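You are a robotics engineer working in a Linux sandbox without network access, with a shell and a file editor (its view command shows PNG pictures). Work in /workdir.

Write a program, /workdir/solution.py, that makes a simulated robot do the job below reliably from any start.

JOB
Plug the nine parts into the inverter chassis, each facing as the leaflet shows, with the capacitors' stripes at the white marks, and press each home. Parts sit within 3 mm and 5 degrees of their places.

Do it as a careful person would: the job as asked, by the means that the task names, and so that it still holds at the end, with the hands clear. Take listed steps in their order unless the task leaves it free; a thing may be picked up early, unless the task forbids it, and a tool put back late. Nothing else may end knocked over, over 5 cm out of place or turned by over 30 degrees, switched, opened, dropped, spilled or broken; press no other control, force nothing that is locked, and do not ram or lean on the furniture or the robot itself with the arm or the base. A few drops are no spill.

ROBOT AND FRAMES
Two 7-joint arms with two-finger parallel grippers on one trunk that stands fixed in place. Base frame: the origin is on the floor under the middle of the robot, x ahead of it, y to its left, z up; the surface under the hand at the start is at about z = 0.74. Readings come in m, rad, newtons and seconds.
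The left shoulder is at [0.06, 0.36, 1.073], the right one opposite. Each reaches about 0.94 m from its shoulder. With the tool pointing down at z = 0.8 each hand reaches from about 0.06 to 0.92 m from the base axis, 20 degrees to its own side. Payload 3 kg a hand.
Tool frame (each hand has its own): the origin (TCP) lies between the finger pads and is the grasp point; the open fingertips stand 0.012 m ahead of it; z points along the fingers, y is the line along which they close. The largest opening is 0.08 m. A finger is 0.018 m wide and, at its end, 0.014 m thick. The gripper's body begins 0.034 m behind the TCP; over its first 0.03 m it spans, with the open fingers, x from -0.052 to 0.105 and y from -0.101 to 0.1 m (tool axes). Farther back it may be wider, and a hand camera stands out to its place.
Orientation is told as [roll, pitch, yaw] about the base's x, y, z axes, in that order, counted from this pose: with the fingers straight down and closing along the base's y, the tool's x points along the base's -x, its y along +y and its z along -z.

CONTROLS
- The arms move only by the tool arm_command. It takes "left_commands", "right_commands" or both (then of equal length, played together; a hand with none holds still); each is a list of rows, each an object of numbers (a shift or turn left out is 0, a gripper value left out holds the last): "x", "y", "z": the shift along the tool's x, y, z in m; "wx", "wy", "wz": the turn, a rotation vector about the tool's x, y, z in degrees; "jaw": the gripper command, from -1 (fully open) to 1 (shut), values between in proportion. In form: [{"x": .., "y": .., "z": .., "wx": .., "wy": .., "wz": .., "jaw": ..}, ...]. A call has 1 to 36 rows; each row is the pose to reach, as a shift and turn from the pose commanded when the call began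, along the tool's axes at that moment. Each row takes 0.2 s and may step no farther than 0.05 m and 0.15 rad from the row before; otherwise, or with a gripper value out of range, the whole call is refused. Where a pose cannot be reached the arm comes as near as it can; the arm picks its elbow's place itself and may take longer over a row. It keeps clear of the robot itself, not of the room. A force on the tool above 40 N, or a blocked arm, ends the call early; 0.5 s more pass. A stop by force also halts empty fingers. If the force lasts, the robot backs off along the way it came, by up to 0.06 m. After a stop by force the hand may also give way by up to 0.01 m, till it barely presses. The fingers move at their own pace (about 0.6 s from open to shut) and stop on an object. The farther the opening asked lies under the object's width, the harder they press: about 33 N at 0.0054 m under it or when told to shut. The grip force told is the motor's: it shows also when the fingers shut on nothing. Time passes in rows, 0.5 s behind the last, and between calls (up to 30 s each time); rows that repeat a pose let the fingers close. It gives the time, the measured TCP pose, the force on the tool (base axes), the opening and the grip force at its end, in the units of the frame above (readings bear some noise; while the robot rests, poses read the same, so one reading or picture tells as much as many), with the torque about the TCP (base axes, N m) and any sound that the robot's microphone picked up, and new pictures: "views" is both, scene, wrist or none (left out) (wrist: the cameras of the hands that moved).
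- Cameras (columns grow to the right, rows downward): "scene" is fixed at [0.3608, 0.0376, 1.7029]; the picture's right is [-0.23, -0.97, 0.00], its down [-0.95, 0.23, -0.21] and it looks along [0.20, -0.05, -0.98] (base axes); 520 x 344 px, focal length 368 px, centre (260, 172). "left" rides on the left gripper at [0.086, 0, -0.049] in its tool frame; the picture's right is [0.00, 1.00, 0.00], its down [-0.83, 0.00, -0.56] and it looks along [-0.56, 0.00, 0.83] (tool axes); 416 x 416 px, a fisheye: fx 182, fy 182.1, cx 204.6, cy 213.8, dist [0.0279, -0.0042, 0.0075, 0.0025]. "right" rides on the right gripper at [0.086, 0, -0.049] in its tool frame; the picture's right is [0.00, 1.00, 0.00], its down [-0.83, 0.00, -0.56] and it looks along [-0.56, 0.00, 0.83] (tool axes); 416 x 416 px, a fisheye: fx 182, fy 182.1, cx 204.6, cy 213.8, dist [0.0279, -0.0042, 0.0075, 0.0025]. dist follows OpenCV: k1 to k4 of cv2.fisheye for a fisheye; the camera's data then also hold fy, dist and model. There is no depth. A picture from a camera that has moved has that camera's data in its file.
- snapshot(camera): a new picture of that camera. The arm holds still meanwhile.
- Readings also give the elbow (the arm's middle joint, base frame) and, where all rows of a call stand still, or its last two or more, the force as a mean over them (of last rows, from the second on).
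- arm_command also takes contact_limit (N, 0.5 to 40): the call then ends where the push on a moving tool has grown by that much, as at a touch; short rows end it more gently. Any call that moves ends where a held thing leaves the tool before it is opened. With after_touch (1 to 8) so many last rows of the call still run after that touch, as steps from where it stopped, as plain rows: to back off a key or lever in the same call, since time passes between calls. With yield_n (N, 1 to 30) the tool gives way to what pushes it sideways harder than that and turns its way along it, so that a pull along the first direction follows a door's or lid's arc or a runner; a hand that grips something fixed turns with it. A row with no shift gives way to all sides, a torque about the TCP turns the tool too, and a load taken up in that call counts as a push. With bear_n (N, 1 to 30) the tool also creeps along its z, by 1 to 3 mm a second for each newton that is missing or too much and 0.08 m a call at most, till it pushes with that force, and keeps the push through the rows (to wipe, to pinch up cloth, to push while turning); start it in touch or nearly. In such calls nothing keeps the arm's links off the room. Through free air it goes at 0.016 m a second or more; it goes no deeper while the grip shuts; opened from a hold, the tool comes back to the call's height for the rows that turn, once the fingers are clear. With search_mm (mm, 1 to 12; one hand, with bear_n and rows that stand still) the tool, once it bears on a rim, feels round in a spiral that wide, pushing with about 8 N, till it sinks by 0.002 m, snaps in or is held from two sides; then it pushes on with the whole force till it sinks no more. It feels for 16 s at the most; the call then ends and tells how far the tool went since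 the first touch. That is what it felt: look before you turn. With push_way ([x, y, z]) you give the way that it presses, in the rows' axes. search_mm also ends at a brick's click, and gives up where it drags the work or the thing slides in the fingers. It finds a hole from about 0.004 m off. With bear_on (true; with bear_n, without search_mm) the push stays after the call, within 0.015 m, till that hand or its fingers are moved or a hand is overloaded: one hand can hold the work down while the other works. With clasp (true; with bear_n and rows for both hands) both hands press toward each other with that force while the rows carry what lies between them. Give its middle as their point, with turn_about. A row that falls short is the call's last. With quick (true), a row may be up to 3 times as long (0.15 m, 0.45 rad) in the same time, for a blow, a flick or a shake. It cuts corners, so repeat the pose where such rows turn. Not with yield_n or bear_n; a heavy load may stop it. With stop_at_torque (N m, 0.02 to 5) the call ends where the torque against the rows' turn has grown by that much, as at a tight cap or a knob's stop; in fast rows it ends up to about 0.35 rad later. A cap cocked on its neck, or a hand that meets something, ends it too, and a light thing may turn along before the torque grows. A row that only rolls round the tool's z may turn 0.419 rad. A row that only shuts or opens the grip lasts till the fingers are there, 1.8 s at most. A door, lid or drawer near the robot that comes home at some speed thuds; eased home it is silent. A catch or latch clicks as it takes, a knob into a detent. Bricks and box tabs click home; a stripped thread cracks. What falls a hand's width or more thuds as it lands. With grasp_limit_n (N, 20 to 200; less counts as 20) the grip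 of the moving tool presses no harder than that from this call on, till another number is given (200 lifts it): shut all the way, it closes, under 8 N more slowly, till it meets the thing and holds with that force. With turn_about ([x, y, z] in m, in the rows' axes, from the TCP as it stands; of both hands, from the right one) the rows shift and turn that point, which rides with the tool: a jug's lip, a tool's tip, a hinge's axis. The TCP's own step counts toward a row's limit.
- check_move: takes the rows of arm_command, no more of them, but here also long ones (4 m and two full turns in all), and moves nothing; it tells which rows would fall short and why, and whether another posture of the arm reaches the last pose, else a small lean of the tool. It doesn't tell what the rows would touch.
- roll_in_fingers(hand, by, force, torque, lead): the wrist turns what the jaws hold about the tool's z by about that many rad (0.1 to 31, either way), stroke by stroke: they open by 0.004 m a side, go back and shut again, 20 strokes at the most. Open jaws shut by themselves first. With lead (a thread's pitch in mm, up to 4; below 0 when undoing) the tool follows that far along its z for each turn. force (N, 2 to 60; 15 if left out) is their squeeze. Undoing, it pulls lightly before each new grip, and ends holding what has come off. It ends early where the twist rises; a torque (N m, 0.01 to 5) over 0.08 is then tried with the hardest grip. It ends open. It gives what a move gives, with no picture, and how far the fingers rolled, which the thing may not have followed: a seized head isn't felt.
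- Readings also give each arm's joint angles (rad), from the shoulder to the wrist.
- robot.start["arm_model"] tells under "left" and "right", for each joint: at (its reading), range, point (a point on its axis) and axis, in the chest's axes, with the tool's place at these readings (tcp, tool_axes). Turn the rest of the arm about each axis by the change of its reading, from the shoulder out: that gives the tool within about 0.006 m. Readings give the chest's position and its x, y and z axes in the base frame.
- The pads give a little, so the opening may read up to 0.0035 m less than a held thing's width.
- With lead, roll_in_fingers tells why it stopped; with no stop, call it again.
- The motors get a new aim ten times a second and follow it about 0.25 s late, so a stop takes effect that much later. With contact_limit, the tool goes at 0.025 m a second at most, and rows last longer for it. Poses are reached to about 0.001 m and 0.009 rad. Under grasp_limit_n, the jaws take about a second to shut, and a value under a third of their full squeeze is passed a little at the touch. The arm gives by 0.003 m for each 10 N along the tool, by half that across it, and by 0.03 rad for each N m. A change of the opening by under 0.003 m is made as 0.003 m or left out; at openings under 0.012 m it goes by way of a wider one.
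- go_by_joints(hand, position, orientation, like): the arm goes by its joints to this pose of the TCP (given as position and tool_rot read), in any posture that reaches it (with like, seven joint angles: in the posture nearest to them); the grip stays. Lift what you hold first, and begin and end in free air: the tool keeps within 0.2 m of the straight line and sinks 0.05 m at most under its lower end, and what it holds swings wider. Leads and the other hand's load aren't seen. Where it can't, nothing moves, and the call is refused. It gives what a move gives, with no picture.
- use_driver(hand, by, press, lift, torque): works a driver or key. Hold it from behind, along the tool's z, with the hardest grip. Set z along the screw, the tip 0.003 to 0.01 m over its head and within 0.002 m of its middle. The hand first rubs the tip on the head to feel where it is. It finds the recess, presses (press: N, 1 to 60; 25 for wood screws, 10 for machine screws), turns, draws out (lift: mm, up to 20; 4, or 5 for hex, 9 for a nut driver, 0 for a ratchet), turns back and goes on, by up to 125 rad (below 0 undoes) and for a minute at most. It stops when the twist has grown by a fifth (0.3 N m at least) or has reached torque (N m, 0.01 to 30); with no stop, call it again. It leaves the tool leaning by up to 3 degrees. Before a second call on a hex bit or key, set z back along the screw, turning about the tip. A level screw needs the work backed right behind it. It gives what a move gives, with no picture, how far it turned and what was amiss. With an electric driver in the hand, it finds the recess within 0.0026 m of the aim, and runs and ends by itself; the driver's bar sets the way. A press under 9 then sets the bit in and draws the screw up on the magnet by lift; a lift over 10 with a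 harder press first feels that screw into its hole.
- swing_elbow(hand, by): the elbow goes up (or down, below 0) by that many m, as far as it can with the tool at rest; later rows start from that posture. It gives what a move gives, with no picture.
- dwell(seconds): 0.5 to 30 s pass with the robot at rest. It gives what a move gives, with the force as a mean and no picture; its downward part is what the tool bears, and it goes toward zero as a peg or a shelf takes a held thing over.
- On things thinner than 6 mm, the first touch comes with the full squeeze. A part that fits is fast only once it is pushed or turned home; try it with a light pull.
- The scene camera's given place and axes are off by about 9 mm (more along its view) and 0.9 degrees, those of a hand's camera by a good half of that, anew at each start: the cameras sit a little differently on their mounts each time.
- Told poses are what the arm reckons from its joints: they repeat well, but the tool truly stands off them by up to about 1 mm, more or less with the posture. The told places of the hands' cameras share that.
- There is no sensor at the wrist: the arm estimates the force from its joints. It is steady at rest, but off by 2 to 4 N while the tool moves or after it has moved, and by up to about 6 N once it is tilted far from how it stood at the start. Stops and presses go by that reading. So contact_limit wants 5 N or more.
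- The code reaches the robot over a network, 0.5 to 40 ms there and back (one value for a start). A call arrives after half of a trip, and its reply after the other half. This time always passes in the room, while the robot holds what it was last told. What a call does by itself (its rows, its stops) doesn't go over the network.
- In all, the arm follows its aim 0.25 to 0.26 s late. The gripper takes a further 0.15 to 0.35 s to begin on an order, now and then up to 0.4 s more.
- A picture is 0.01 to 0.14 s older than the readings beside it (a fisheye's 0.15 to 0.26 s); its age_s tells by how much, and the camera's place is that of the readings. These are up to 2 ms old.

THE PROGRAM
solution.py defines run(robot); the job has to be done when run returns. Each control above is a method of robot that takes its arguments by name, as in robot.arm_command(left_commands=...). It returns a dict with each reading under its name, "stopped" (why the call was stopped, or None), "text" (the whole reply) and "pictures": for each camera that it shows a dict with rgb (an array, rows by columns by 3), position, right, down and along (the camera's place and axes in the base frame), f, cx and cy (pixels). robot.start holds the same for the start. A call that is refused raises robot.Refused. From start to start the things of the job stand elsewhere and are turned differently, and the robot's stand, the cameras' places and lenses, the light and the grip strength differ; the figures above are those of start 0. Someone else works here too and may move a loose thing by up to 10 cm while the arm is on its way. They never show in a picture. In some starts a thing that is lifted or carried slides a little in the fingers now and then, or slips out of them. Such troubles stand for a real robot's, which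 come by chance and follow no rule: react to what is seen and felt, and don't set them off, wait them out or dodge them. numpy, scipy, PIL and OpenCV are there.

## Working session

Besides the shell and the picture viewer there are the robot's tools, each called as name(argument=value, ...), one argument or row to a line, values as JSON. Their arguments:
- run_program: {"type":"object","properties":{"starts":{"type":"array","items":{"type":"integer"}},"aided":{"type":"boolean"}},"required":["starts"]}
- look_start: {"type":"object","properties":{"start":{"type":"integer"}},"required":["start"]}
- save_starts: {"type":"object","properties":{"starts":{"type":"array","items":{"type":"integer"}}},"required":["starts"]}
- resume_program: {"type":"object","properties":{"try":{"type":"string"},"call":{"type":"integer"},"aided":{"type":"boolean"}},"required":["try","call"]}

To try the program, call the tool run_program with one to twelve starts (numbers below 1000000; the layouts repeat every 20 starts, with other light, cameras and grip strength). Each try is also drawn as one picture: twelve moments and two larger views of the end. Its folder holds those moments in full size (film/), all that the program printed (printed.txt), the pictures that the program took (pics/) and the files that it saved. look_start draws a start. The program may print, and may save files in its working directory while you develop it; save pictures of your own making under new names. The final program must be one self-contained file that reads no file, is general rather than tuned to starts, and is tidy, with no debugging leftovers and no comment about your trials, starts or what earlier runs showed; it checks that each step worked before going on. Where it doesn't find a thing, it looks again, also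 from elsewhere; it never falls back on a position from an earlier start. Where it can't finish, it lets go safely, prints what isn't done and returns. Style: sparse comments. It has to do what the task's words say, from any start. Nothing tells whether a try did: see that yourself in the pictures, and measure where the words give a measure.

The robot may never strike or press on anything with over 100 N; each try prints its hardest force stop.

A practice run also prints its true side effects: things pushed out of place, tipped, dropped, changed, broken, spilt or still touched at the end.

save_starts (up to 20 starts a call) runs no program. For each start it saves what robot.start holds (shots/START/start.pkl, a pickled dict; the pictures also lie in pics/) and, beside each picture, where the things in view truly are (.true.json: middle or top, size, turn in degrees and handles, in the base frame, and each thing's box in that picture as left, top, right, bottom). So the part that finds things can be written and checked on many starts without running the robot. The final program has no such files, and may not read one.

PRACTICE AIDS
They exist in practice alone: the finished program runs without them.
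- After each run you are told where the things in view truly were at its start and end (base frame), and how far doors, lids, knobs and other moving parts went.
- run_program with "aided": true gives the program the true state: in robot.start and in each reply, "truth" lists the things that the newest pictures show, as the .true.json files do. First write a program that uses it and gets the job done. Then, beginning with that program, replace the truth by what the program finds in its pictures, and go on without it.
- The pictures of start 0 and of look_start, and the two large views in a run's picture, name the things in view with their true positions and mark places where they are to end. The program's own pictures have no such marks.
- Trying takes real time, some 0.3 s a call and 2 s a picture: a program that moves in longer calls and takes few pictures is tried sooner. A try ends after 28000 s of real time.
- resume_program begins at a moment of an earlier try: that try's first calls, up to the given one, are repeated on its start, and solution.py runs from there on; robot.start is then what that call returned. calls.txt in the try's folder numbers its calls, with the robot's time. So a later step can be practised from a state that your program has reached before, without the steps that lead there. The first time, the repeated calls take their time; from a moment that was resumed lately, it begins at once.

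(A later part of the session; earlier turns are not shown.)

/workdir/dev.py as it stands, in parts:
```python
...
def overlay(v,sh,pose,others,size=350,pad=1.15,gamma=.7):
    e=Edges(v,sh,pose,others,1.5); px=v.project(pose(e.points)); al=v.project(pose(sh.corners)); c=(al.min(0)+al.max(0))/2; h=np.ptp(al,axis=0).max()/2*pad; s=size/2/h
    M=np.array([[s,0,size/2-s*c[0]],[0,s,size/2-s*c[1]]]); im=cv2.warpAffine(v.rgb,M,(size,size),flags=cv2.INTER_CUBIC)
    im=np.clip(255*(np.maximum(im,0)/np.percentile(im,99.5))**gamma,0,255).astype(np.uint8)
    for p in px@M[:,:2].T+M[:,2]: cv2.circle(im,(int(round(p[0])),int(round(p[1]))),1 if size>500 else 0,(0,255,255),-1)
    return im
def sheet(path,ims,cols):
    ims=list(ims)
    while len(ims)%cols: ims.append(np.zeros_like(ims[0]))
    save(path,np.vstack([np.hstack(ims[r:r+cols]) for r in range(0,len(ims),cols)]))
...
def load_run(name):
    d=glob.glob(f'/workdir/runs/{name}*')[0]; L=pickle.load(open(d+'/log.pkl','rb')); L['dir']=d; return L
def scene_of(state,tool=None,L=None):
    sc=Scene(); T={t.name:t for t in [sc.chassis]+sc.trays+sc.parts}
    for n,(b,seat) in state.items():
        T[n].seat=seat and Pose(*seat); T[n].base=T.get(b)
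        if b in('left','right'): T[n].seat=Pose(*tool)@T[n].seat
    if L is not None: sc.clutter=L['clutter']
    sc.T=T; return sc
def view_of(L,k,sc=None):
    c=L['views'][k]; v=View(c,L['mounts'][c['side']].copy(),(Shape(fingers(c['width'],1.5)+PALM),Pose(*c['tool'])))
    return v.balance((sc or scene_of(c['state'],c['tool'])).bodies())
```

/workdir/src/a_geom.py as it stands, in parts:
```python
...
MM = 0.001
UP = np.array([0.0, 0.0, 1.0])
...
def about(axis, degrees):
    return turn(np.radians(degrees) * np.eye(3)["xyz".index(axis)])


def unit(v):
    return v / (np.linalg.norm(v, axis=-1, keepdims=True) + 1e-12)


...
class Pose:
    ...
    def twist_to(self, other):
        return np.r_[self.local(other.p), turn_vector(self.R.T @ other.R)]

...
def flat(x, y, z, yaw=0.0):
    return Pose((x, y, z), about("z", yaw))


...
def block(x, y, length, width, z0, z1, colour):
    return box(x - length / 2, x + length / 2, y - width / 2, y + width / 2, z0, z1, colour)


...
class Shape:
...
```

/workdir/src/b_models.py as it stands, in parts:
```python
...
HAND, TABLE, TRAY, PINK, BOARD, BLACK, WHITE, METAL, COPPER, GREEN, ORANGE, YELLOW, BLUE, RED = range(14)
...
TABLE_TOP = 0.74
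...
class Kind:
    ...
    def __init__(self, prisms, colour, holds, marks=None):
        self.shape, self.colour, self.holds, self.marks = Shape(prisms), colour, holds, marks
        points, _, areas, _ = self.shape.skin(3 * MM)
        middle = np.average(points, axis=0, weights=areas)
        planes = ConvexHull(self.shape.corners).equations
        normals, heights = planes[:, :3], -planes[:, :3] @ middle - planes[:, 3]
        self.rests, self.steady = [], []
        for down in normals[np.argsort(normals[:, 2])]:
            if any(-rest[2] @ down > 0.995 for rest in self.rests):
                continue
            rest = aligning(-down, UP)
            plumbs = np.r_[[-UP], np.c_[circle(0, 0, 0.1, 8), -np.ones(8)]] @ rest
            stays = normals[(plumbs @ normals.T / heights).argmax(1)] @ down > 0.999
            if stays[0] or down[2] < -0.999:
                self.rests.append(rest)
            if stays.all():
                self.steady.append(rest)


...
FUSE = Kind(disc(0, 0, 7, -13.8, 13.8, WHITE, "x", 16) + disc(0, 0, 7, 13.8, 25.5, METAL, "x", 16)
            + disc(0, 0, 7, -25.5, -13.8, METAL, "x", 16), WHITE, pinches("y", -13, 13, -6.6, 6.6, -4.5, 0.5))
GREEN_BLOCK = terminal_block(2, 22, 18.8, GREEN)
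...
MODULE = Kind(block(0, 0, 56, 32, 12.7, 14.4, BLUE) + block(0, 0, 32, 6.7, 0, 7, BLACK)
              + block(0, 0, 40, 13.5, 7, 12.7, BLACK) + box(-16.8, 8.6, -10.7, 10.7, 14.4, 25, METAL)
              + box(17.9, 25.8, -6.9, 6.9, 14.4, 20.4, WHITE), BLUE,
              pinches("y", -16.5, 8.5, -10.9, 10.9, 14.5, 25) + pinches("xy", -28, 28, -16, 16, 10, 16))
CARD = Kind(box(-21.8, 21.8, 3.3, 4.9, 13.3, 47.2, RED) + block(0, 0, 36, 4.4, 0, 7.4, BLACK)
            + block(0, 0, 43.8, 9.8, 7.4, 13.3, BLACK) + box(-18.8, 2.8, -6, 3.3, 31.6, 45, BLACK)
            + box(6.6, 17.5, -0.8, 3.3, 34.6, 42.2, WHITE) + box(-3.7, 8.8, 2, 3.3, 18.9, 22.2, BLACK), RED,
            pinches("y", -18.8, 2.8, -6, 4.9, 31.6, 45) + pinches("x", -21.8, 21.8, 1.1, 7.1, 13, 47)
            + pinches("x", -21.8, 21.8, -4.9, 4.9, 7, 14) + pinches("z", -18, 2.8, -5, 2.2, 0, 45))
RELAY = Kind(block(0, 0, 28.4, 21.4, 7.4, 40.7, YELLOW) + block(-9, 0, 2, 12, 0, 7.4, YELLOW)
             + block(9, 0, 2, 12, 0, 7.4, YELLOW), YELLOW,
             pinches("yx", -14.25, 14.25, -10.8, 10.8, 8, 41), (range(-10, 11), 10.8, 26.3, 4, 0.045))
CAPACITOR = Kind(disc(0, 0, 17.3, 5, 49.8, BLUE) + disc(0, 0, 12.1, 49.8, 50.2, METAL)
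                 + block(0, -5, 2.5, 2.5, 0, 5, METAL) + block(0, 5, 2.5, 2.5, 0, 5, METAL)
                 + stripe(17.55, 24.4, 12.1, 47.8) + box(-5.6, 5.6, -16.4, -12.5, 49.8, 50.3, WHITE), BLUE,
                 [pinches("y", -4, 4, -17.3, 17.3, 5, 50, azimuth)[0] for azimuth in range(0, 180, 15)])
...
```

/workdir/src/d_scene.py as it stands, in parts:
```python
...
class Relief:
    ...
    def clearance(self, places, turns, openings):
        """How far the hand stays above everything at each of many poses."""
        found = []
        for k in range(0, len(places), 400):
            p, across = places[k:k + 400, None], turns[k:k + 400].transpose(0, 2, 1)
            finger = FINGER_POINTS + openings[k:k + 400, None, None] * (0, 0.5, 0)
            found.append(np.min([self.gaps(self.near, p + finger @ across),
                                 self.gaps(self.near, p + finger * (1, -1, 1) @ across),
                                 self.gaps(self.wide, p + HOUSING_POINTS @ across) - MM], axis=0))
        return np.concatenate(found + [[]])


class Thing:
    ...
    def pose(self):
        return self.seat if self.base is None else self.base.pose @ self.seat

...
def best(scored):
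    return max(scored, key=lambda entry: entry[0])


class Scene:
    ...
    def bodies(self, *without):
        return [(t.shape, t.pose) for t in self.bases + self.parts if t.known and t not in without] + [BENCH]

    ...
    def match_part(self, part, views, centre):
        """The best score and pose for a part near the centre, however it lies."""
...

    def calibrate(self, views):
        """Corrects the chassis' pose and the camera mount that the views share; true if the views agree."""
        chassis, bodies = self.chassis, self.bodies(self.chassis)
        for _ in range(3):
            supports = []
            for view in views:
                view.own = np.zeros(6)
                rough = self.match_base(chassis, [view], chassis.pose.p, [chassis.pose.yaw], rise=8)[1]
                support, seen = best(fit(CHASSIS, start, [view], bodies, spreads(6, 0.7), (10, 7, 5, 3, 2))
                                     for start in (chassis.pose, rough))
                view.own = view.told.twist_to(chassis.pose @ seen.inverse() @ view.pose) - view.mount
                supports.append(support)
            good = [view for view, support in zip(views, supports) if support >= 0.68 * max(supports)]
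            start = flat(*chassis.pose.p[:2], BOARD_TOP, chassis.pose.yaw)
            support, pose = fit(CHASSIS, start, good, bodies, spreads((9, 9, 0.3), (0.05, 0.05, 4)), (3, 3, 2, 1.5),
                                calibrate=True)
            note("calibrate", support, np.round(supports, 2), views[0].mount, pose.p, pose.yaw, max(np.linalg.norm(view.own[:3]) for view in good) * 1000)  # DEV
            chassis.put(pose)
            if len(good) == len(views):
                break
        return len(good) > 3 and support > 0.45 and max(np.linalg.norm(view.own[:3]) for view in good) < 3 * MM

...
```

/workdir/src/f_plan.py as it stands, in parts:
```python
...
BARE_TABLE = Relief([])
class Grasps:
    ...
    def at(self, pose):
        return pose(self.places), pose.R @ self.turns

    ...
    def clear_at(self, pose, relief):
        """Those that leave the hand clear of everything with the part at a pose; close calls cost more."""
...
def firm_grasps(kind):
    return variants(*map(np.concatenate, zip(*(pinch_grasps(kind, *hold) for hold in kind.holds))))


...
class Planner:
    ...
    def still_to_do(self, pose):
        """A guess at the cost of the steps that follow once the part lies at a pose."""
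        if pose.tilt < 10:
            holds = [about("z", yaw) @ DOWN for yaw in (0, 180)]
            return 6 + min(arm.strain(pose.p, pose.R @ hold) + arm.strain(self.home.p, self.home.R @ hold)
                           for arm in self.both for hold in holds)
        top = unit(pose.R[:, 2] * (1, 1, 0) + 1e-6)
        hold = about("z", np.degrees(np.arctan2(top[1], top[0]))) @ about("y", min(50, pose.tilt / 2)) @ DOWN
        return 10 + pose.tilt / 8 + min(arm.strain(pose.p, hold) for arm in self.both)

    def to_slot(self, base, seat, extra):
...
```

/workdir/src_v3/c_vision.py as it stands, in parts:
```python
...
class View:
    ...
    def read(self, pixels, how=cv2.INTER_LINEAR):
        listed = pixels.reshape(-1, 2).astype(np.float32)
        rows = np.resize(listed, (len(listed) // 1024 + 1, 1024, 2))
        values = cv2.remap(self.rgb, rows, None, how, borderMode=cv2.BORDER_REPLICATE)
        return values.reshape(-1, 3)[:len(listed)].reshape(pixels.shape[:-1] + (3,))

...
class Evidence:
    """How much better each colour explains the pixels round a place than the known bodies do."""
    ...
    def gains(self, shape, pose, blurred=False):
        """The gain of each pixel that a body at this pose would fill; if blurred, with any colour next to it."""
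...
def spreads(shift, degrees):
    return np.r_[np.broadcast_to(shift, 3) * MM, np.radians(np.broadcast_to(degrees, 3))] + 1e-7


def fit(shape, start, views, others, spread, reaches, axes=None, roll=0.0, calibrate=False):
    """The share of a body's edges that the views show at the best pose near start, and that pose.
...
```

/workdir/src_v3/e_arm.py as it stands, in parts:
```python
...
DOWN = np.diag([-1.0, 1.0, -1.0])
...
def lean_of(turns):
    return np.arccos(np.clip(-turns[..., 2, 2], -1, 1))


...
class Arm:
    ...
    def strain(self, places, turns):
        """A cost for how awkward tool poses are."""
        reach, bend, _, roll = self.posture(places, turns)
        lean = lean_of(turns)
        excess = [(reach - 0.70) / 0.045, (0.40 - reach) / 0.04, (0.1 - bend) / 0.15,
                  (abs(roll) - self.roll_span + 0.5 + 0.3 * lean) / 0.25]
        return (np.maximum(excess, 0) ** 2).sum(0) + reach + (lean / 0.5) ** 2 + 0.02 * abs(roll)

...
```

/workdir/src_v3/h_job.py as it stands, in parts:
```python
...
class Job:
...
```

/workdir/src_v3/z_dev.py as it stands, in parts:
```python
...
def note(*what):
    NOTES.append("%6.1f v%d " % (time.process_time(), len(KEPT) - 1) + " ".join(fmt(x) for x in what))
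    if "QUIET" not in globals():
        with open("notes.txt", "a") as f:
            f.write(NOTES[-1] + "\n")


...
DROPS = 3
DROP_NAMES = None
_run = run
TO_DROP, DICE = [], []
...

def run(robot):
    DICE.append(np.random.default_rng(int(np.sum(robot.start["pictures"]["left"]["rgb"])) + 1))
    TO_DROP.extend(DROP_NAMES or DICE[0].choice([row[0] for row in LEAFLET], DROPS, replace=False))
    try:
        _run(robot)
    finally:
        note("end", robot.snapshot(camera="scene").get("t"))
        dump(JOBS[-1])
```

```bash
cd /workdir && cat > p3.py <<'EOF'
exec(open('/workdir/p2.py').read().split("if __name__")[0])
def lying(kind,rest): return flat(.5,0,TABLE_TOP)@Pose(-(kind.shape.corners@rest[2]).min()*UP,rest)
for kind in (CARD,MODULE,GREEN_BLOCK,RELAY,CAPACITOR,FUSE):
    G=firm_grasps(kind); rests=[np.eye(3)]+[r for r in kind.steady if r[2,2]<.999]; print(len(G),len(rests))
    if len(rests)>9: continue
    for a in rests:
        A=G.clear_at(lying(kind,a),BARE_TABLE); out=[]
        for b in rests:
            B=A.clear_at(lying(kind,b),BARE_TABLE)
            if len(B):
                la,lb=lean_of(B.at(lying(kind,a))[1]),lean_of(B.at(lying(kind,b))[1]); c=B.costs+4*la**2+4*lb**2; k=c.argmin()
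                out.append(f"{c[k]:4.1f} {np.degrees(la[k]):2.0f}/{np.degrees(lb[k]):2.0f} w{B.widths[k]*1000:2.0f}")
            else: out.append(' '*14)
        print(str(a[2].round(1)).ljust(17),' | '.join(out))
EOF
OMP_NUM_THREADS=1 python3 p3.py
```

```text
111972 6
[0. 0. 1.]         0.8  0/ 0 w44 |  6.1 40/47 w44 |  5.8 45/45 w11 |                |  5.8 45/45 w11 |               
[-0.  1.  0.]      6.1 47/40 w44 |  1.1  2/ 2 w44 |                |                |                |  5.3 33/47 w44
[-1.  0.  0.]      5.8 45/45 w11 |                |  0.8  0/ 0 w11 |  8.2 60/30 w45 |                |  9.6 60/33 w11
[-0. -1.  0.]                    |                |  8.2 30/60 w45 |  1.5  0/ 0 w44 |                |               
[1. 0. 0.]         5.8 45/45 w11 |                |                |                |  0.8  0/ 0 w11 |               
[ 0.   0.2 -1. ]                 |  5.3 47/33 w44 |  9.6 33/60 w11 |                |                |  0.8  2/ 2 w44
105644 6
[0. 0. 1.]         0.5  0/ 0 w22 |  2.0 25/20 w56 |  2.0 25/20 w56 |                |                |               
[0.  0.7 0.7]      2.0 20/25 w56 |  0.7  0/ 0 w56 |                |                |  4.2 40/32 w56 |               
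[-0.  -0.7  0.7]   2.0 20/25 w56 |                |  0.7  0/ 0 w56 |  4.2 40/32 w56 |                |               
[ 0.  -0.9 -0.4]                 |                |  4.2 32/40 w56 |  0.7  2/ 2 w56 |                |  3.2 33/30 w56
[-0.   0.9 -0.4]                 |  4.2 32/40 w56 |                |                |  0.7  2/ 2 w56 |  3.2 33/30 w56
[ 0.  0. -1.]                    |                |                |  3.2 30/33 w56 |  3.2 30/33 w56 |  0.7  0/ 0 w32
122968 6
[0. 0. 1.]         0.0  0/ 0 w16 |  6.8 55/34 w22 |  6.7 40/50 w16 |  6.7 40/50 w16 |  7.5 60/30 w22 |               
[-0.  1.  0.]      6.8 34/55 w22 |  0.6  1/ 1 w22 |                |                |                | 13.3 31/60 w22
[-1.  0.  0.]      6.7 50/40 w16 |                |  0.2  0/ 0 w16 |                |                |  6.9 35/53 w16
[1. 0. 0.]         6.7 50/40 w16 |                |                |  0.2  0/ 0 w16 |                |  9.5 35/57 w16
[-0. -1.  0.]      7.5 30/60 w22 |                |                |                |  0.6  0/ 0 w22 | 12.3 55/35 w22
[-0.  0. -1.]                    | 13.3 60/31 w22 |  6.9 53/35 w16 |  9.5 57/35 w16 | 12.3 35/55 w22 |  0.1  2/ 2 w16
172216 6
[0. 0. 1.]         0.0  0/ 0 w28 |  5.2 40/50 w22 |  5.2 40/50 w22 |  5.6 40/50 w28 |  5.6 40/50 w28 |               
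[-1.  0.  0.]      5.2 50/40 w22 |  0.0  0/ 0 w22 |                |                |                |  5.5 50/40 w22
[1. 0. 0.]         5.2 50/40 w22 |                |  0.0  0/ 0 w22 |                |                |  5.5 50/40 w22
[-0.  1.  0.]      5.6 50/40 w28 |                |                |  0.2  0/ 0 w28 |                |  6.0 50/40 w28
[-0. -1.  0.]      5.6 50/40 w28 |                |                |                |  0.2  0/ 0 w28 |  6.0 50/40 w28
[ 0.  0. -1.]                    |  5.5 40/50 w22 |  5.5 40/50 w22 |  6.0 40/50 w28 |  6.0 40/50 w28 |  0.0  0/ 0 w22
220020 27
43352 18
```

```bash
cd /workdir && python3 - <<'EOF'
p='/workdir/src/f_plan.py'; s=open(p).read()
s=s.replace('''        top = unit(pose.R[:, 2] * (1, 1, 0) + 1e-6)
        hold = about("z", np.degrees(np.arctan2(top[1], top[0]))) @ about("y", min(50, pose.tilt / 2)) @ DOWN
        return 10 + pose.tilt / 8 + min(arm.strain(pose.p, hold) for arm in self.both)
''','''        # A card on its back has to be turned onto an edge first.
        x, y, _, steps = (*-pose.R[:, 0], 2) if self.part.kind is CARD and pose.R[2, 1] < -0.9 else (*pose.R[:, 2], 1)
        hold = about("z", np.degrees(np.arctan2(y, x))) @ about("y", min(50, pose.tilt / 2)) @ DOWN
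        return 10 * steps + pose.tilt / 8 + min(arm.strain(pose.p, hold) for arm in self.both)
''')
open(p,'w').write(s)
EOF
OMP_NUM_THREADS=1 python3 p2.py "017_start63:second driver" "017_start66:first driver" "017_start68:first driver" "017_start72:first driver" "017_start74:first driver" "017_start67:second driver" "017_start72:second driver"; grep -l "sabotage relay" runs/01[67]*/notes.txt; grep -h "found relay" runs/01[567]*/notes.txt | awk '!s[$2]++' | head -20; grep -c "found relay" runs/01[567]*/notes.txt | grep -v ':0'
```

```text
017_start63:second driver
   lies [-0.02 -1.    0.09] [ 0.636 -0.061  0.792] chassis
   second driver card right cost 35.6 g[  2.1 -13.5  22.5] lean 36/55 w45.0/55.0 -> None up [1. 0. 0.]  1.8
   second driver card right cost 12.9 g[ 5.5 -0.5 41.6] lean 60/30 w10.9/20.9 -> chassis up [-0. -0.  1.]  1.1
017_start66:first driver
   lies [ 0.   -1.    0.02] [0.433 0.069 0.746] None
   first driver card left cost 36.7 g[  0. -11.  14.] lean 1/0 w43.6/53.6 -> None up [ 0. -1.  0.]  1.5
   first driver card left cost 33.5 g[ -5.1 -13.6  22.5] lean 30/60 w45.0/55.0 -> None up [-1.  0.  0.]  1.4
   first driver card left cost 10.2 g[-5.5 -0.5 43.6] lean 60/30 w10.9/20.9 -> chassis up [-0.  0.  1.]  2.0
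017_start68:first driver
   lies [-0.13 -0.99 -0.1 ] [ 0.554 -0.306  0.755] module tray
   first driver card right cost 33.5 g[ -3.5 -13.3  22.5] lean 33/50 w45.0/50.0 -> None up [-1.  0.  0.]  1.3
   first driver card right cost 19.4 g[-8.1 -0.5 41.1] lean 45/45 w10.9/20.9 -> None up [0. 0. 1.]  1.6
   first driver card left cost 2.5 g[-2.  -0.5 42. ] lean 0/0 w10.9/20.9 -> chassis up [-0. -0.  1.]  2.6
017_start72:first driver
   lies [ 0.02 -0.97 -0.23] [ 0.599 -0.041  0.757] module tray
   first driver card right cost 37.2 g[  0.  -11.   11.7] lean 8/5 w43.6/53.6 -> None up [ 0. -1.  0.]  1.4
   first driver card right cost 41.1 g[ -5.1 -13.6  22.5] lean 30/60 w45.0/55.0 -> None up [-1.  0.  0.]  1.5
   first driver card left cost 20.6 g[-8.3 -0.5 30.9] lean 40/50 w10.9/20.9 -> None up [0. 0. 1.]  1.7
   first driver card left cost 2.4 g[-2.  -0.5 42. ] lean 0/0 w10.9/20.9 -> chassis up [ 0. -0.  1.]  2.7
017_start74:first driver
   lies [ 0.02 -0.98 -0.2 ] [ 0.663 -0.237  0.757] module tray
   first driver card right cost 37.2 g[  0.  -11.   13.7] lean 6/5 w43.6/53.6 -> None up [ 0. -1.  0.]  1.6
   first driver card right cost 33.8 g[ -5.1 -13.6  22.5] lean 30/60 w45.0/55.0 -> None up [-1.  0.  0.]  1.5
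   first driver card right cost 10.6 g[-5.5 -0.5 41.6] lean 60/30 w10.9/20.9 -> chassis up [-0.  0.  1.]  2.1
017_start67:second driver
   lies [ 0.25 -0.96  0.07] [ 0.639 -0.106  0.757] module tray
   second driver card right cost 33.8 g[  2.1 -13.5  22.5] lean 21/55 w45.0/55.0 -> None up [1. 0. 0.]  1.3
   second driver card left cost 10.1 g[ 1.7 -0.5 41.5] lean 55/35 w10.9/20.9 -> chassis up [0. 0. 1.]  1.2
017_start72:second driver
   lies [ 0.01 -1.    0.02] [0.61  0.018 0.746] None
   second driver card right cost 38.2 g[ -9.6 -12.   22.5] lean 1/0 w45.0/55.0 -> None up [ 0. -1.  0.]  1.2
   second driver card right cost 41.1 g[ -5.1 -13.6  22.5] lean 30/60 w45.0/55.0 -> None up [-1.  0.  0.]  1.5
   second driver card left cost 20.7 g[-8.3 -0.5 30.9] lean 40/50 w10.9/20.9 -> None up [0. 0. 1.]  1.8
   second driver card left cost 2.4 g[-2.  -0.5 42. ] lean 0/0 w10.9/20.9 -> chassis up [ 0. -0.  1.]  2.9
runs/016_start78/notes.txt
runs/016_start79/notes.txt
runs/017_start61/notes.txt
runs/017_start63/notes.txt
runs/017_start70/notes.txt
runs/017_start74/notes.txt
  82.8 v72 found relay [0.6536, -0.0441, 0.7554] 133.72 89.88
  66.4 v57 found relay [0.7466, 0.027, 0.753] -63.58 90.48
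  62.0 v59 found relay [0.6626, 0.1565, 0.8061] -12.90 115.43
  86.0 v86 found relay [0.7272, -0.2023, 0.765] -92.50 94.25
  60.1 v54 found relay [0.6427, -0.1376, 0.7664] -133.24 89.58
  81.4 v92 found relay [0.6468, -0.1761, 0.7514] 146.53 90.61
runs/016_start78/notes.txt:1
runs/016_start79/notes.txt:1
runs/017_start61/notes.txt:1
runs/017_start63/notes.txt:1
runs/017_start70/notes.txt:1
runs/017_start74/notes.txt:1
```

```bash
cd /workdir && cat > t14.py <<'EOF'
exec(open('/workdir/dev.py').read())
ims=[]
for r,k in (('016_start78',72),('016_start79',57),('017_start61',59),('017_start63',86),('017_start70',54),('017_start74',92)):
    L=load_run(r); st=L['views'][k+1]['state']; sc=scene_of(st,L['views'][k+1]['tool'],L); t=sc.T['relay']
    for j in (k-2,k-1,k):
        v=view_of(L,j,sc); im=overlay(v,t.shape,t.pose,sc.bodies(t),260,1.3); ims.append(im)
sheet('/workdir/v/a.png',ims,6)
EOF
OMP_NUM_THREADS=1 python3 t14.py
```

```text
(no output)
```

View /workdir/v/a.png

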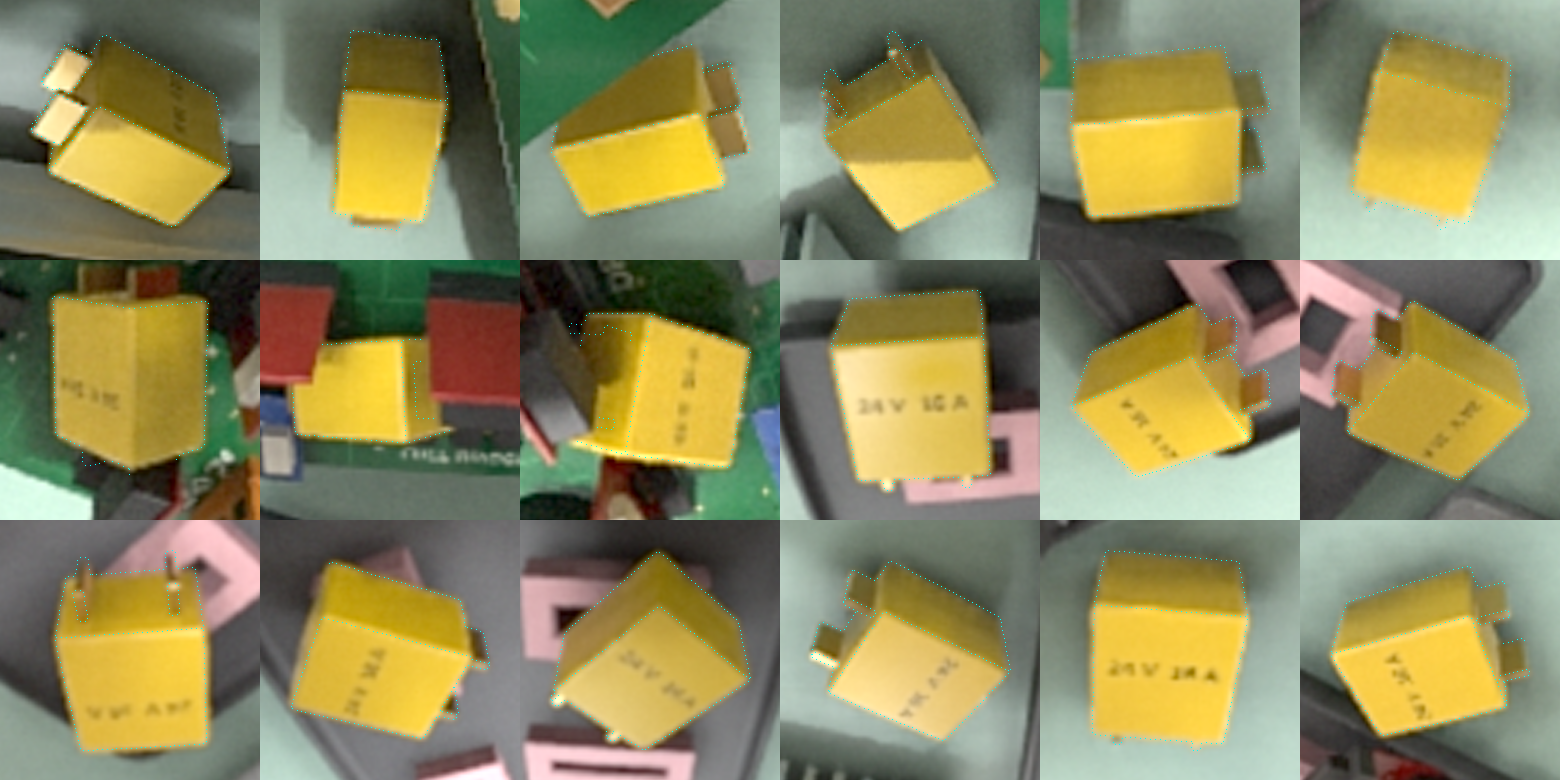

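```bash
cd /workdir && cat > t14.py <<'EOF'
exec(open('/workdir/dev.py').read())
def relay(c,w=12,t=2): return Shape(block(0, 0, 28.4, 21.4, 7.4, 40.7, YELLOW) + block(-9, 0, t, w, 0, 7.4, c) + block(9, 0, t, w, 0, 7.4, c))
tw=Pose((0,0,48.1*MM),about('x',180))
for r,k in (('016_start78',72),('016_start79',57),('017_start61',59),('017_start63',86),('017_start70',54),('017_start74',92)):
    L=load_run(r); st=L['views'][k+1]['state']; sc=scene_of(st,L['views'][k+1]['tool'],L); t=sc.T['relay']
    views=[view_of(L,j,sc) for j in (k-2,k-1,k)]; B=sc.bodies(t); ev=[Evidence(v,B,t.centre,t.shape.radius+.025,90) for v in views]; out=[]
    for sh in (relay(YELLOW),relay(COPPER),relay(COPPER,12,1.4)):
        o=[]
        for st in (t.pose,t.pose@tw):
            s,p=fit(sh,st,views,B,spreads(3,10),(3,2,1.5)); g=sum(e.gains(sh,p).sum() for e in ev); o.append(f'{s:.2f} {g*(.5+s):6.0f}')
        out.append(' vs '.join(o))
    print(r,' | '.join(out))
    t.shape=relay(COPPER); p0=t.pose; s,p=sc.match_part(t,views,t.centre); print('    copper match', p0.twist_to(p).round(3), p.R[:,2]@p0.R[:,2])
EOF
OMP_NUM_THREADS=1 python3 t14.py
```

```text
016_start78 0.79  16461 vs 0.64  13751 | 0.79  16093 vs 0.65  13045 | 0.80  16193 vs 0.66  13222
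    copper match [ 0.000e+00  0.000e+00 -0.000e+00 -5.000e-03 -1.000e-03  3.141e+00] 0.9999938610659608
016_start79 0.69  19741 vs 0.60  17527 | 0.69  19395 vs 0.60  17407 | 0.69  19351 vs 0.62  17700
    copper match [-0.     0.    -0.     0.009 -0.005  3.14 ] 0.999978870742558
017_start61 0.81  18369 vs 0.86  19184 | 0.79  17809 vs 0.87  19484 | 0.79  18021 vs 0.84  19168
    copper match [-0.    -0.    -0.    -0.009  0.012  0.003] 0.9998891110088158
017_start63 0.81  25717 vs 0.70  23347 | 0.83  27118 vs 0.69  22971 | 0.82  26856 vs 0.70  23282
    copper match [ 0.    -0.    -0.    -0.001 -0.001  0.   ] 0.9999986849847727
017_start70 0.85  27563 vs 0.70  23561 | 0.86  27941 vs 0.68  22876 | 0.85  27713 vs 0.69  23165
    copper match [ 0.    -0.     0.    -0.001 -0.001 -0.001] 0.9999994854046973
017_start74 0.79  23485 vs 0.65  20019 | 0.78  22500 vs 0.65  19574 | 0.77  22250 vs 0.66  19926
    copper match [ 0.00e+00  0.00e+00 -0.00e+00 -1.00e-03  2.00e-03  3.14e+00] 0.9999985509119949
```

```bash
cd /workdir && python3 - <<'EOF'
p='/workdir/src/b_models.py'; s=open(p).read()
s=s.replace('block(-9, 0, 2, 12, 0, 7.4, YELLOW)','block(-9, 0, 2, 12, 0, 7.4, COPPER)').replace('block(9, 0, 2, 12, 0, 7.4, YELLOW)','block(9, 0, 2, 12, 0, 7.4, COPPER)')
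s=s.replace('''        self.rests, self.steady = [], []
''','''        self.half_turns = [Pose(middle - about(axis, 180) @ middle, about(axis, 180)) for axis in "xyz"]
        self.rests, self.steady = [], []
''')
open(p,'w').write(s)
p='/workdir/src/d_scene.py'; s=open(p).read()
old=s[s.index("        found = []\n        for start in starts + [seat for seat"):s.index("    def calibrate(self, views):")]
new='''
        def judged(start):
            support, pose = fit(shape, start, views, bodies, spreads(3, 10), (5, 4, 3, 2, 1.5))
            return sum(e.gains(shape, pose).sum() for e in evidence) * (0.5 + support), pose

        found = list(map(judged, starts + [seat for seat in seats if np.linalg.norm(seat(shape.centre) - centre) < 0.03]))
        found += [judged(best(found)[1] @ half_turn) for half_turn in part.kind.half_turns]
        note("match", part.name, [(round(s), round(p.yaw), round(p.tilt)) for s, p in found])  # DEV
        return best(found)

'''
s=s.replace(old,new)
open(p,'w').write(s)
EOF
sed -i 's/^    for sh in (relay(YELLOW).*/    for sh in ():/' t14.py; OMP_NUM_THREADS=1 python3 t14.py | grep match
cat src/z_dev.py | sed -n '/^DROPS/,$p' >/dev/null
python3 - <<'EOF'
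p='/workdir/src/z_dev.py'; s=open(p).read()
s=s.replace('DROP_NAMES = None','DROP_NAMES = ["first driver card", "second driver card", "relay"]')
s=s.replace('''def run(robot):
    DICE''','''_attempt = Job.attempt
COUNT = collections.Counter()


def _counted(self, name, step, *arguments):
    ok = _attempt(self, name, step, *arguments)
    COUNT[name] += not ok
    if COUNT[name] > 8 and not name.endswith("hand"):
        note("EVENT giving up", name)
        COUNT[name] = -99
        self.install = lambda part: None
        raise GiveUp
    return ok


class GiveUp(Exception):
    pass


Job.attempt = _counted


def run(robot):
    DICE''')
s=s.replace('''        _run(robot)
    finally:''','''        _run(robot)
    except GiveUp:
        print("gave up")
    finally:''')
open(p,'w').write(s)
EOF
./build.sh dev
```

```text
    copper match [ 0.     0.    -0.     0.    -0.003 -0.001] 0.9999955925457581
    copper match [-0.     0.    -0.     0.009 -0.005  3.14 ] 0.999978870742558
    copper match [ 0.     0.     0.048  3.133  0.008 -0.02 ] -0.9998773327350594
    copper match [ 0.000e+00 -0.000e+00 -0.000e+00 -1.000e-03  4.000e-03  3.141e+00] 0.9999965980235423
    copper match [ 0.    -0.     0.    -0.001 -0.001 -0.001] 0.9999994854046973
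    copper match [ 0.00e+00  0.00e+00 -0.00e+00 -1.00e-03  2.00e-03  3.14e+00] 0.9999985509119949
1881 solution.py
```

run_program(
  starts=[63,66,68,72],
)

```text
start 63: the program ran to its end; ended at 761 s after 318 calls; force stops 0; side effects: none; picture: runs/020_start63/film.png
truly, at the start (base frame, m): inverter chassis middle [0.557, -0.04, 0.768], turned 7.0 degrees; link capacitor middle [0.694, 0.263, 0.772], turned -93.0 degrees; link capacitor middle [0.69, 0.187, 0.772], turned -93.0 degrees; green terminal block middle [0.565, 0.24, 0.753], turned 137.0 degrees; cartridge fuse middle [0.594, 0.2, 0.76], turned -93.0 degrees; yellow relay middle [0.7, -0.21, 0.767], turned -90.0 degrees; orange terminal block middle [0.7, -0.29, 0.761], turned -90.0 degrees; driver card middle [0.639, -0.21, 0.77], turned -90.0 degrees; driver card middle [0.639, -0.29, 0.77], turned -90.0 degrees; control module middle [0.512, -0.235, 0.751], turned 96.0 degrees; module tray middle [0.64, -0.25, 0.747], turned -90.0 degrees; capacitor tray middle [0.642, 0.228, 0.749], turned -93.0 degrees; yellow banana plug middle [0.822, -0.266, 0.751], turned -90.0 degrees; yellow banana plug middle [0.822, -0.306, 0.751], turned -90.0 degrees; blue banana plug middle [0.822, -0.342, 0.751], turned -90.0 degrees; blue banana plug middle [0.822, -0.382, 0.751], turned -90.0 degrees
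truly, at the end (base frame, m): inverter chassis middle [0.557, -0.04, 0.768], turned 7.0 degrees; link capacitor middle [0.527, 0.002, 0.806], turned 7.0 degrees; link capacitor middle [0.47, -0.005, 0.806], turned 7.0 degrees; green terminal block middle [0.476, -0.103, 0.795], turned 7.0 degrees; cartridge fuse middle [0.486, -0.055, 0.792], turned 7.0 degrees; yellow relay middle [0.585, 0.011, 0.802], turned 7.0 degrees; orange terminal block middle [0.638, 0.018, 0.795], turned 7.0 degrees; driver card middle [0.565, -0.042, 0.805], turned 7.0 degrees; driver card middle [0.63, -0.034, 0.805], turned 7.0 degrees; control module middle [0.554, -0.091, 0.793], turned 7.0 degrees; module tray middle [0.639, -0.25, 0.747], turned -90.0 degrees
first driver card: sabotage
first driver card: the right arm stopped in row 13 (right hand): the held thing left the tool; the commanded pose is now the measured one
first driver card: the first driver card isn't where it was
second driver card: sabotage
relay: sabotage
All nine parts are home.

start 66: the program ran to its end; ended at 14632 s after 4888 calls; force stops 0; side effects: inv driver0 on the floor; picture: runs/020_start66/film.png
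truly, at the start (base frame, m): inverter chassis middle [0.638, 0.047, 0.768], turned -92.0 degrees; link capacitor middle [0.69, 0.318, 0.772], turned -90.0 degrees; link capacitor middle [0.69, 0.242, 0.772], turned -90.0 degrees; green terminal block middle [0.506, 0.235, 0.748], turned 80.0 degrees; cartridge fuse middle [0.594, 0.25, 0.76], turned -90.0 degrees; yellow relay middle [0.675, -0.145, 0.767], turned -85.0 degrees; orange terminal block middle [0.682, -0.225, 0.761], turned -85.0 degrees; driver card middle [0.615, -0.151, 0.77], turned -85.0 degrees; driver card middle [0.622, -0.23, 0.77], turned -85.0 degrees; control module middle [0.546, -0.243, 0.756], turned -74.0 degrees; module tray middle [0.619, -0.19, 0.747], turned -85.0 degrees; yellow banana plug middle [0.822, -0.256, 0.751], turned -90.0 degrees; blue banana plug middle [0.822, -0.292, 0.751], turned -90.0 degrees; capacitor tray middle [0.64, 0.28, 0.749], turned -90.0 degrees; yellow banana plug middle [0.822, -0.216, 0.751], turned -90.0 degrees; blue banana plug middle [0.822, -0.332, 0.751], turned -90.0 degrees
truly, at the end (base frame, m): inverter chassis middle [0.666, 0.039, 0.768], turned -93.0 degrees; link capacitor middle [0.716, 0.119, 0.806], turned -94.0 degrees; driver card middle [0.45, -0.308, 0.006], turned 156.0 degrees; control module middle [0.617, 0.049, 0.793], turned -93.0 degrees; module tray middle [0.618, -0.191, 0.747], turned -85.0 degrees; capacitor tray middle [0.639, 0.28, 0.749], turned -90.0 degrees
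first driver card: sabotage
first driver card: the first driver card isn't in sight
first driver card: the first driver card isn't in sight
first driver card: the first driver card isn't in sight
first driver card: the first driver card isn't in sight
first driver card: the first driver card isn't in sight
first driver card: the first driver card isn't in sight
second driver card: sabotage
second driver card: the second driver card isn't in sight
second driver card: the second driver card isn't in sight
second driver card: the second driver card isn't in sight
second driver card: the second driver card isn't in sight
second driver card: the second driver card isn't in sight
second driver card: the second driver card isn't in sight
relay: sabotage
second driver card: the second driver card isn't in sight
second driver card: the right arm doesn't reach its aim
gave up

start 68: the program ran to its end; ended at 2388 s after 945 calls; force stops 0; side effects: rig right was pushed out of place; picture: runs/020_start68/film.png
truly, at the start (base frame, m): inverter chassis middle [0.516, -0.011, 0.768], turned 124.0 degrees; link capacitor middle [0.64, 0.268, 0.772], turned -90.0 degrees; link capacitor middle [0.64, 0.192, 0.772], turned -90.0 degrees; green terminal block middle [0.544, 0.302, 0.756], turned -169.0 degrees; cartridge fuse middle [0.544, 0.2, 0.76], turned -90.0 degrees; yellow relay middle [0.65, -0.21, 0.767], turned -90.0 degrees; orange terminal block middle [0.65, -0.29, 0.761], turned -90.0 degrees; driver card middle [0.589, -0.21, 0.77], turned -90.0 degrees; driver card middle [0.589, -0.29, 0.77], turned -90.0 degrees; control module middle [0.554, -0.203, 0.757], turned -88.0 degrees; capacitor tray middle [0.59, 0.23, 0.749],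 turned -90.0 degrees; module tray middle [0.59, -0.25, 0.747], turned -90.0 degrees; green banana plug middle [0.772, 0.246, 0.751], turned -90.0 degrees; green banana plug middle [0.772, 0.286, 0.751], turned -90.0 degrees; black banana plug middle [0.772, 0.322, 0.751], turned -90.0 degrees; black banana plug middle [0.772, 0.362, 0.751], turned -90.0 degrees
truly, at the end (base frame, m): inverter chassis middle [0.619, -0.104, 0.774], turned -100.0 degrees; link capacitor middle [0.667, -0.087, 0.814], turned -98.0 degrees; link capacitor middle [0.678, -0.03, 0.812], turned -96.0 degrees; green terminal block middle [0.582, -0.008, 0.796], turned -100.0 degrees; cartridge fuse middle [0.625, -0.031, 0.795], turned -100.0 degrees; yellow relay middle [0.66, -0.145, 0.812], turned -99.0 degrees; orange terminal block middle [0.65, -0.198, 0.807], turned -101.0 degrees; driver card middle [0.614, -0.11, 0.811], turned -101.0 degrees; driver card middle [0.603, -0.175, 0.814], turned -100.0 degrees; control module middle [0.571, -0.087, 0.798], turned -100.0 degrees; grey t-shirt middle [0.709, 0.61, 0.769], its own corners (two of the hem, then the upper outer ends) [[0.613, 0.736, 0.745], [0.607, 0.532, 0.742], [0.684, 0.693, 0.759], [0.788, 0.661, 0.769]], the middle of its top edge [0.805, 0.686, 0.742], 21% lying open; capacitor tray middle [0.589, 0.229, 0.749], turned -91.0 degrees
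green terminal block: the chassis isn't where it was
green terminal block: it goes in without a snap, so it seems to be the wrong way round
green terminal block: the chassis isn't where it was
green terminal block: the chassis isn't where it was
green terminal block: the chassis isn't where it was
green terminal block: the right arm stopped in row 11 (right hand): the held thing left the tool; the commanded pose is now the measured one
green terminal block: the right arm stopped in row 8 (right hand): the held thing left the tool; the commanded pose is now the measured one
orange terminal block: it has left its place in the fingers
control module: it has been laid aside and may have settled any way
first driver card: sabotage
first driver card: the fingers didn't close on it as planned
first driver card: the fingers didn't close on it as planned
first driver card: the fingers didn't close on it as planned
first driver card: the fingers didn't close on it as planned
first driver card: the fingers didn't close on it as planned
first driver card: the right arm stopped in row 24 (right hand): the held thing left the tool; the commanded pose is now the measured one
second driver card: sabotage
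second driver card: the chassis isn't where it was
relay: sabotage
relay: the chassis isn't where it was
second capacitor: the chassis isn't where it was
green terminal block: the chassis isn't where it was
first driver card: the chassis isn't where it was
Not done: orange terminal block, relay

start 72: the program ran to its end; ended at 811 s after 336 calls; force stops 0; side effects: none; picture: runs/020_start72/film.png
truly, at the start (base frame, m): inverter chassis middle [0.488, 0.118, 0.768], turned -18.0 degrees; link capacitor middle [0.631, 0.419, 0.772], turned -88.0 degrees; link capacitor middle [0.633, 0.343, 0.772], turned -88.0 degrees; green terminal block middle [0.573, 0.502, 0.754], turned -150.0 degrees; cartridge fuse middle [0.537, 0.348, 0.76], turned -88.0 degrees; yellow relay middle [0.636, -0.064, 0.767], turned -91.0 degrees; orange terminal block middle [0.634, -0.144, 0.761], turned -91.0 degrees; driver card middle [0.576, -0.063, 0.77], turned -91.0 degrees; driver card middle [0.574, -0.143, 0.77], turned -91.0 degrees; control module middle [0.498, -0.15, 0.757], turned 59.0 degrees; capacitor tray middle [0.582, 0.379, 0.749], turned -88.0 degrees; green banana plug middle [0.772, 0.396, 0.751], turned -90.0 degrees; green banana plug middle [0.772, 0.436, 0.751], turned -90.0 degrees; black banana plug middle [0.772, 0.472, 0.751], turned -90.0 degrees; module tray middle [0.575, -0.103, 0.747], turned -91.0 degrees; black banana plug middle [0.772, 0.512, 0.751], turned -90.0 degrees
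truly, at the end (base frame, m): inverter chassis middle [0.488, 0.118, 0.768], turned -18.0 degrees; link capacitor middle [0.479, 0.169, 0.806], turned -19.0 degrees; link capacitor middle [0.424, 0.187, 0.806], turned -18.0 degrees; green terminal block middle [0.388, 0.095, 0.795], turned -18.0 degrees; cartridge fuse middle [0.418, 0.134, 0.792], turned -18.0 degrees; yellow relay middle [0.535, 0.153, 0.802], turned -19.0 degrees; orange terminal block middle [0.586, 0.136, 0.795], turned -18.0 degrees; driver card middle [0.495, 0.114, 0.805], turned -17.0 degrees; driver card middle [0.558, 0.093, 0.805], turned -18.0 degrees; control module middle [0.465, 0.073, 0.794], turned -18.0 degrees; capacitor tray middle [0.582, 0.379, 0.749], turned -88.0 degrees
first driver card: sabotage
second driver card: sabotage
relay: sabotage
relay: the left arm stopped in row 4 (left hand): the force on the tool changed by as much as was asked; the commanded pose now lies on the row's line, as far along as the tool got
relay: the left arm stopped in row 5 (left hand): the arm was blocked (forearm on something outside); the commanded pose is now the measured one
All nine parts are home.
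```

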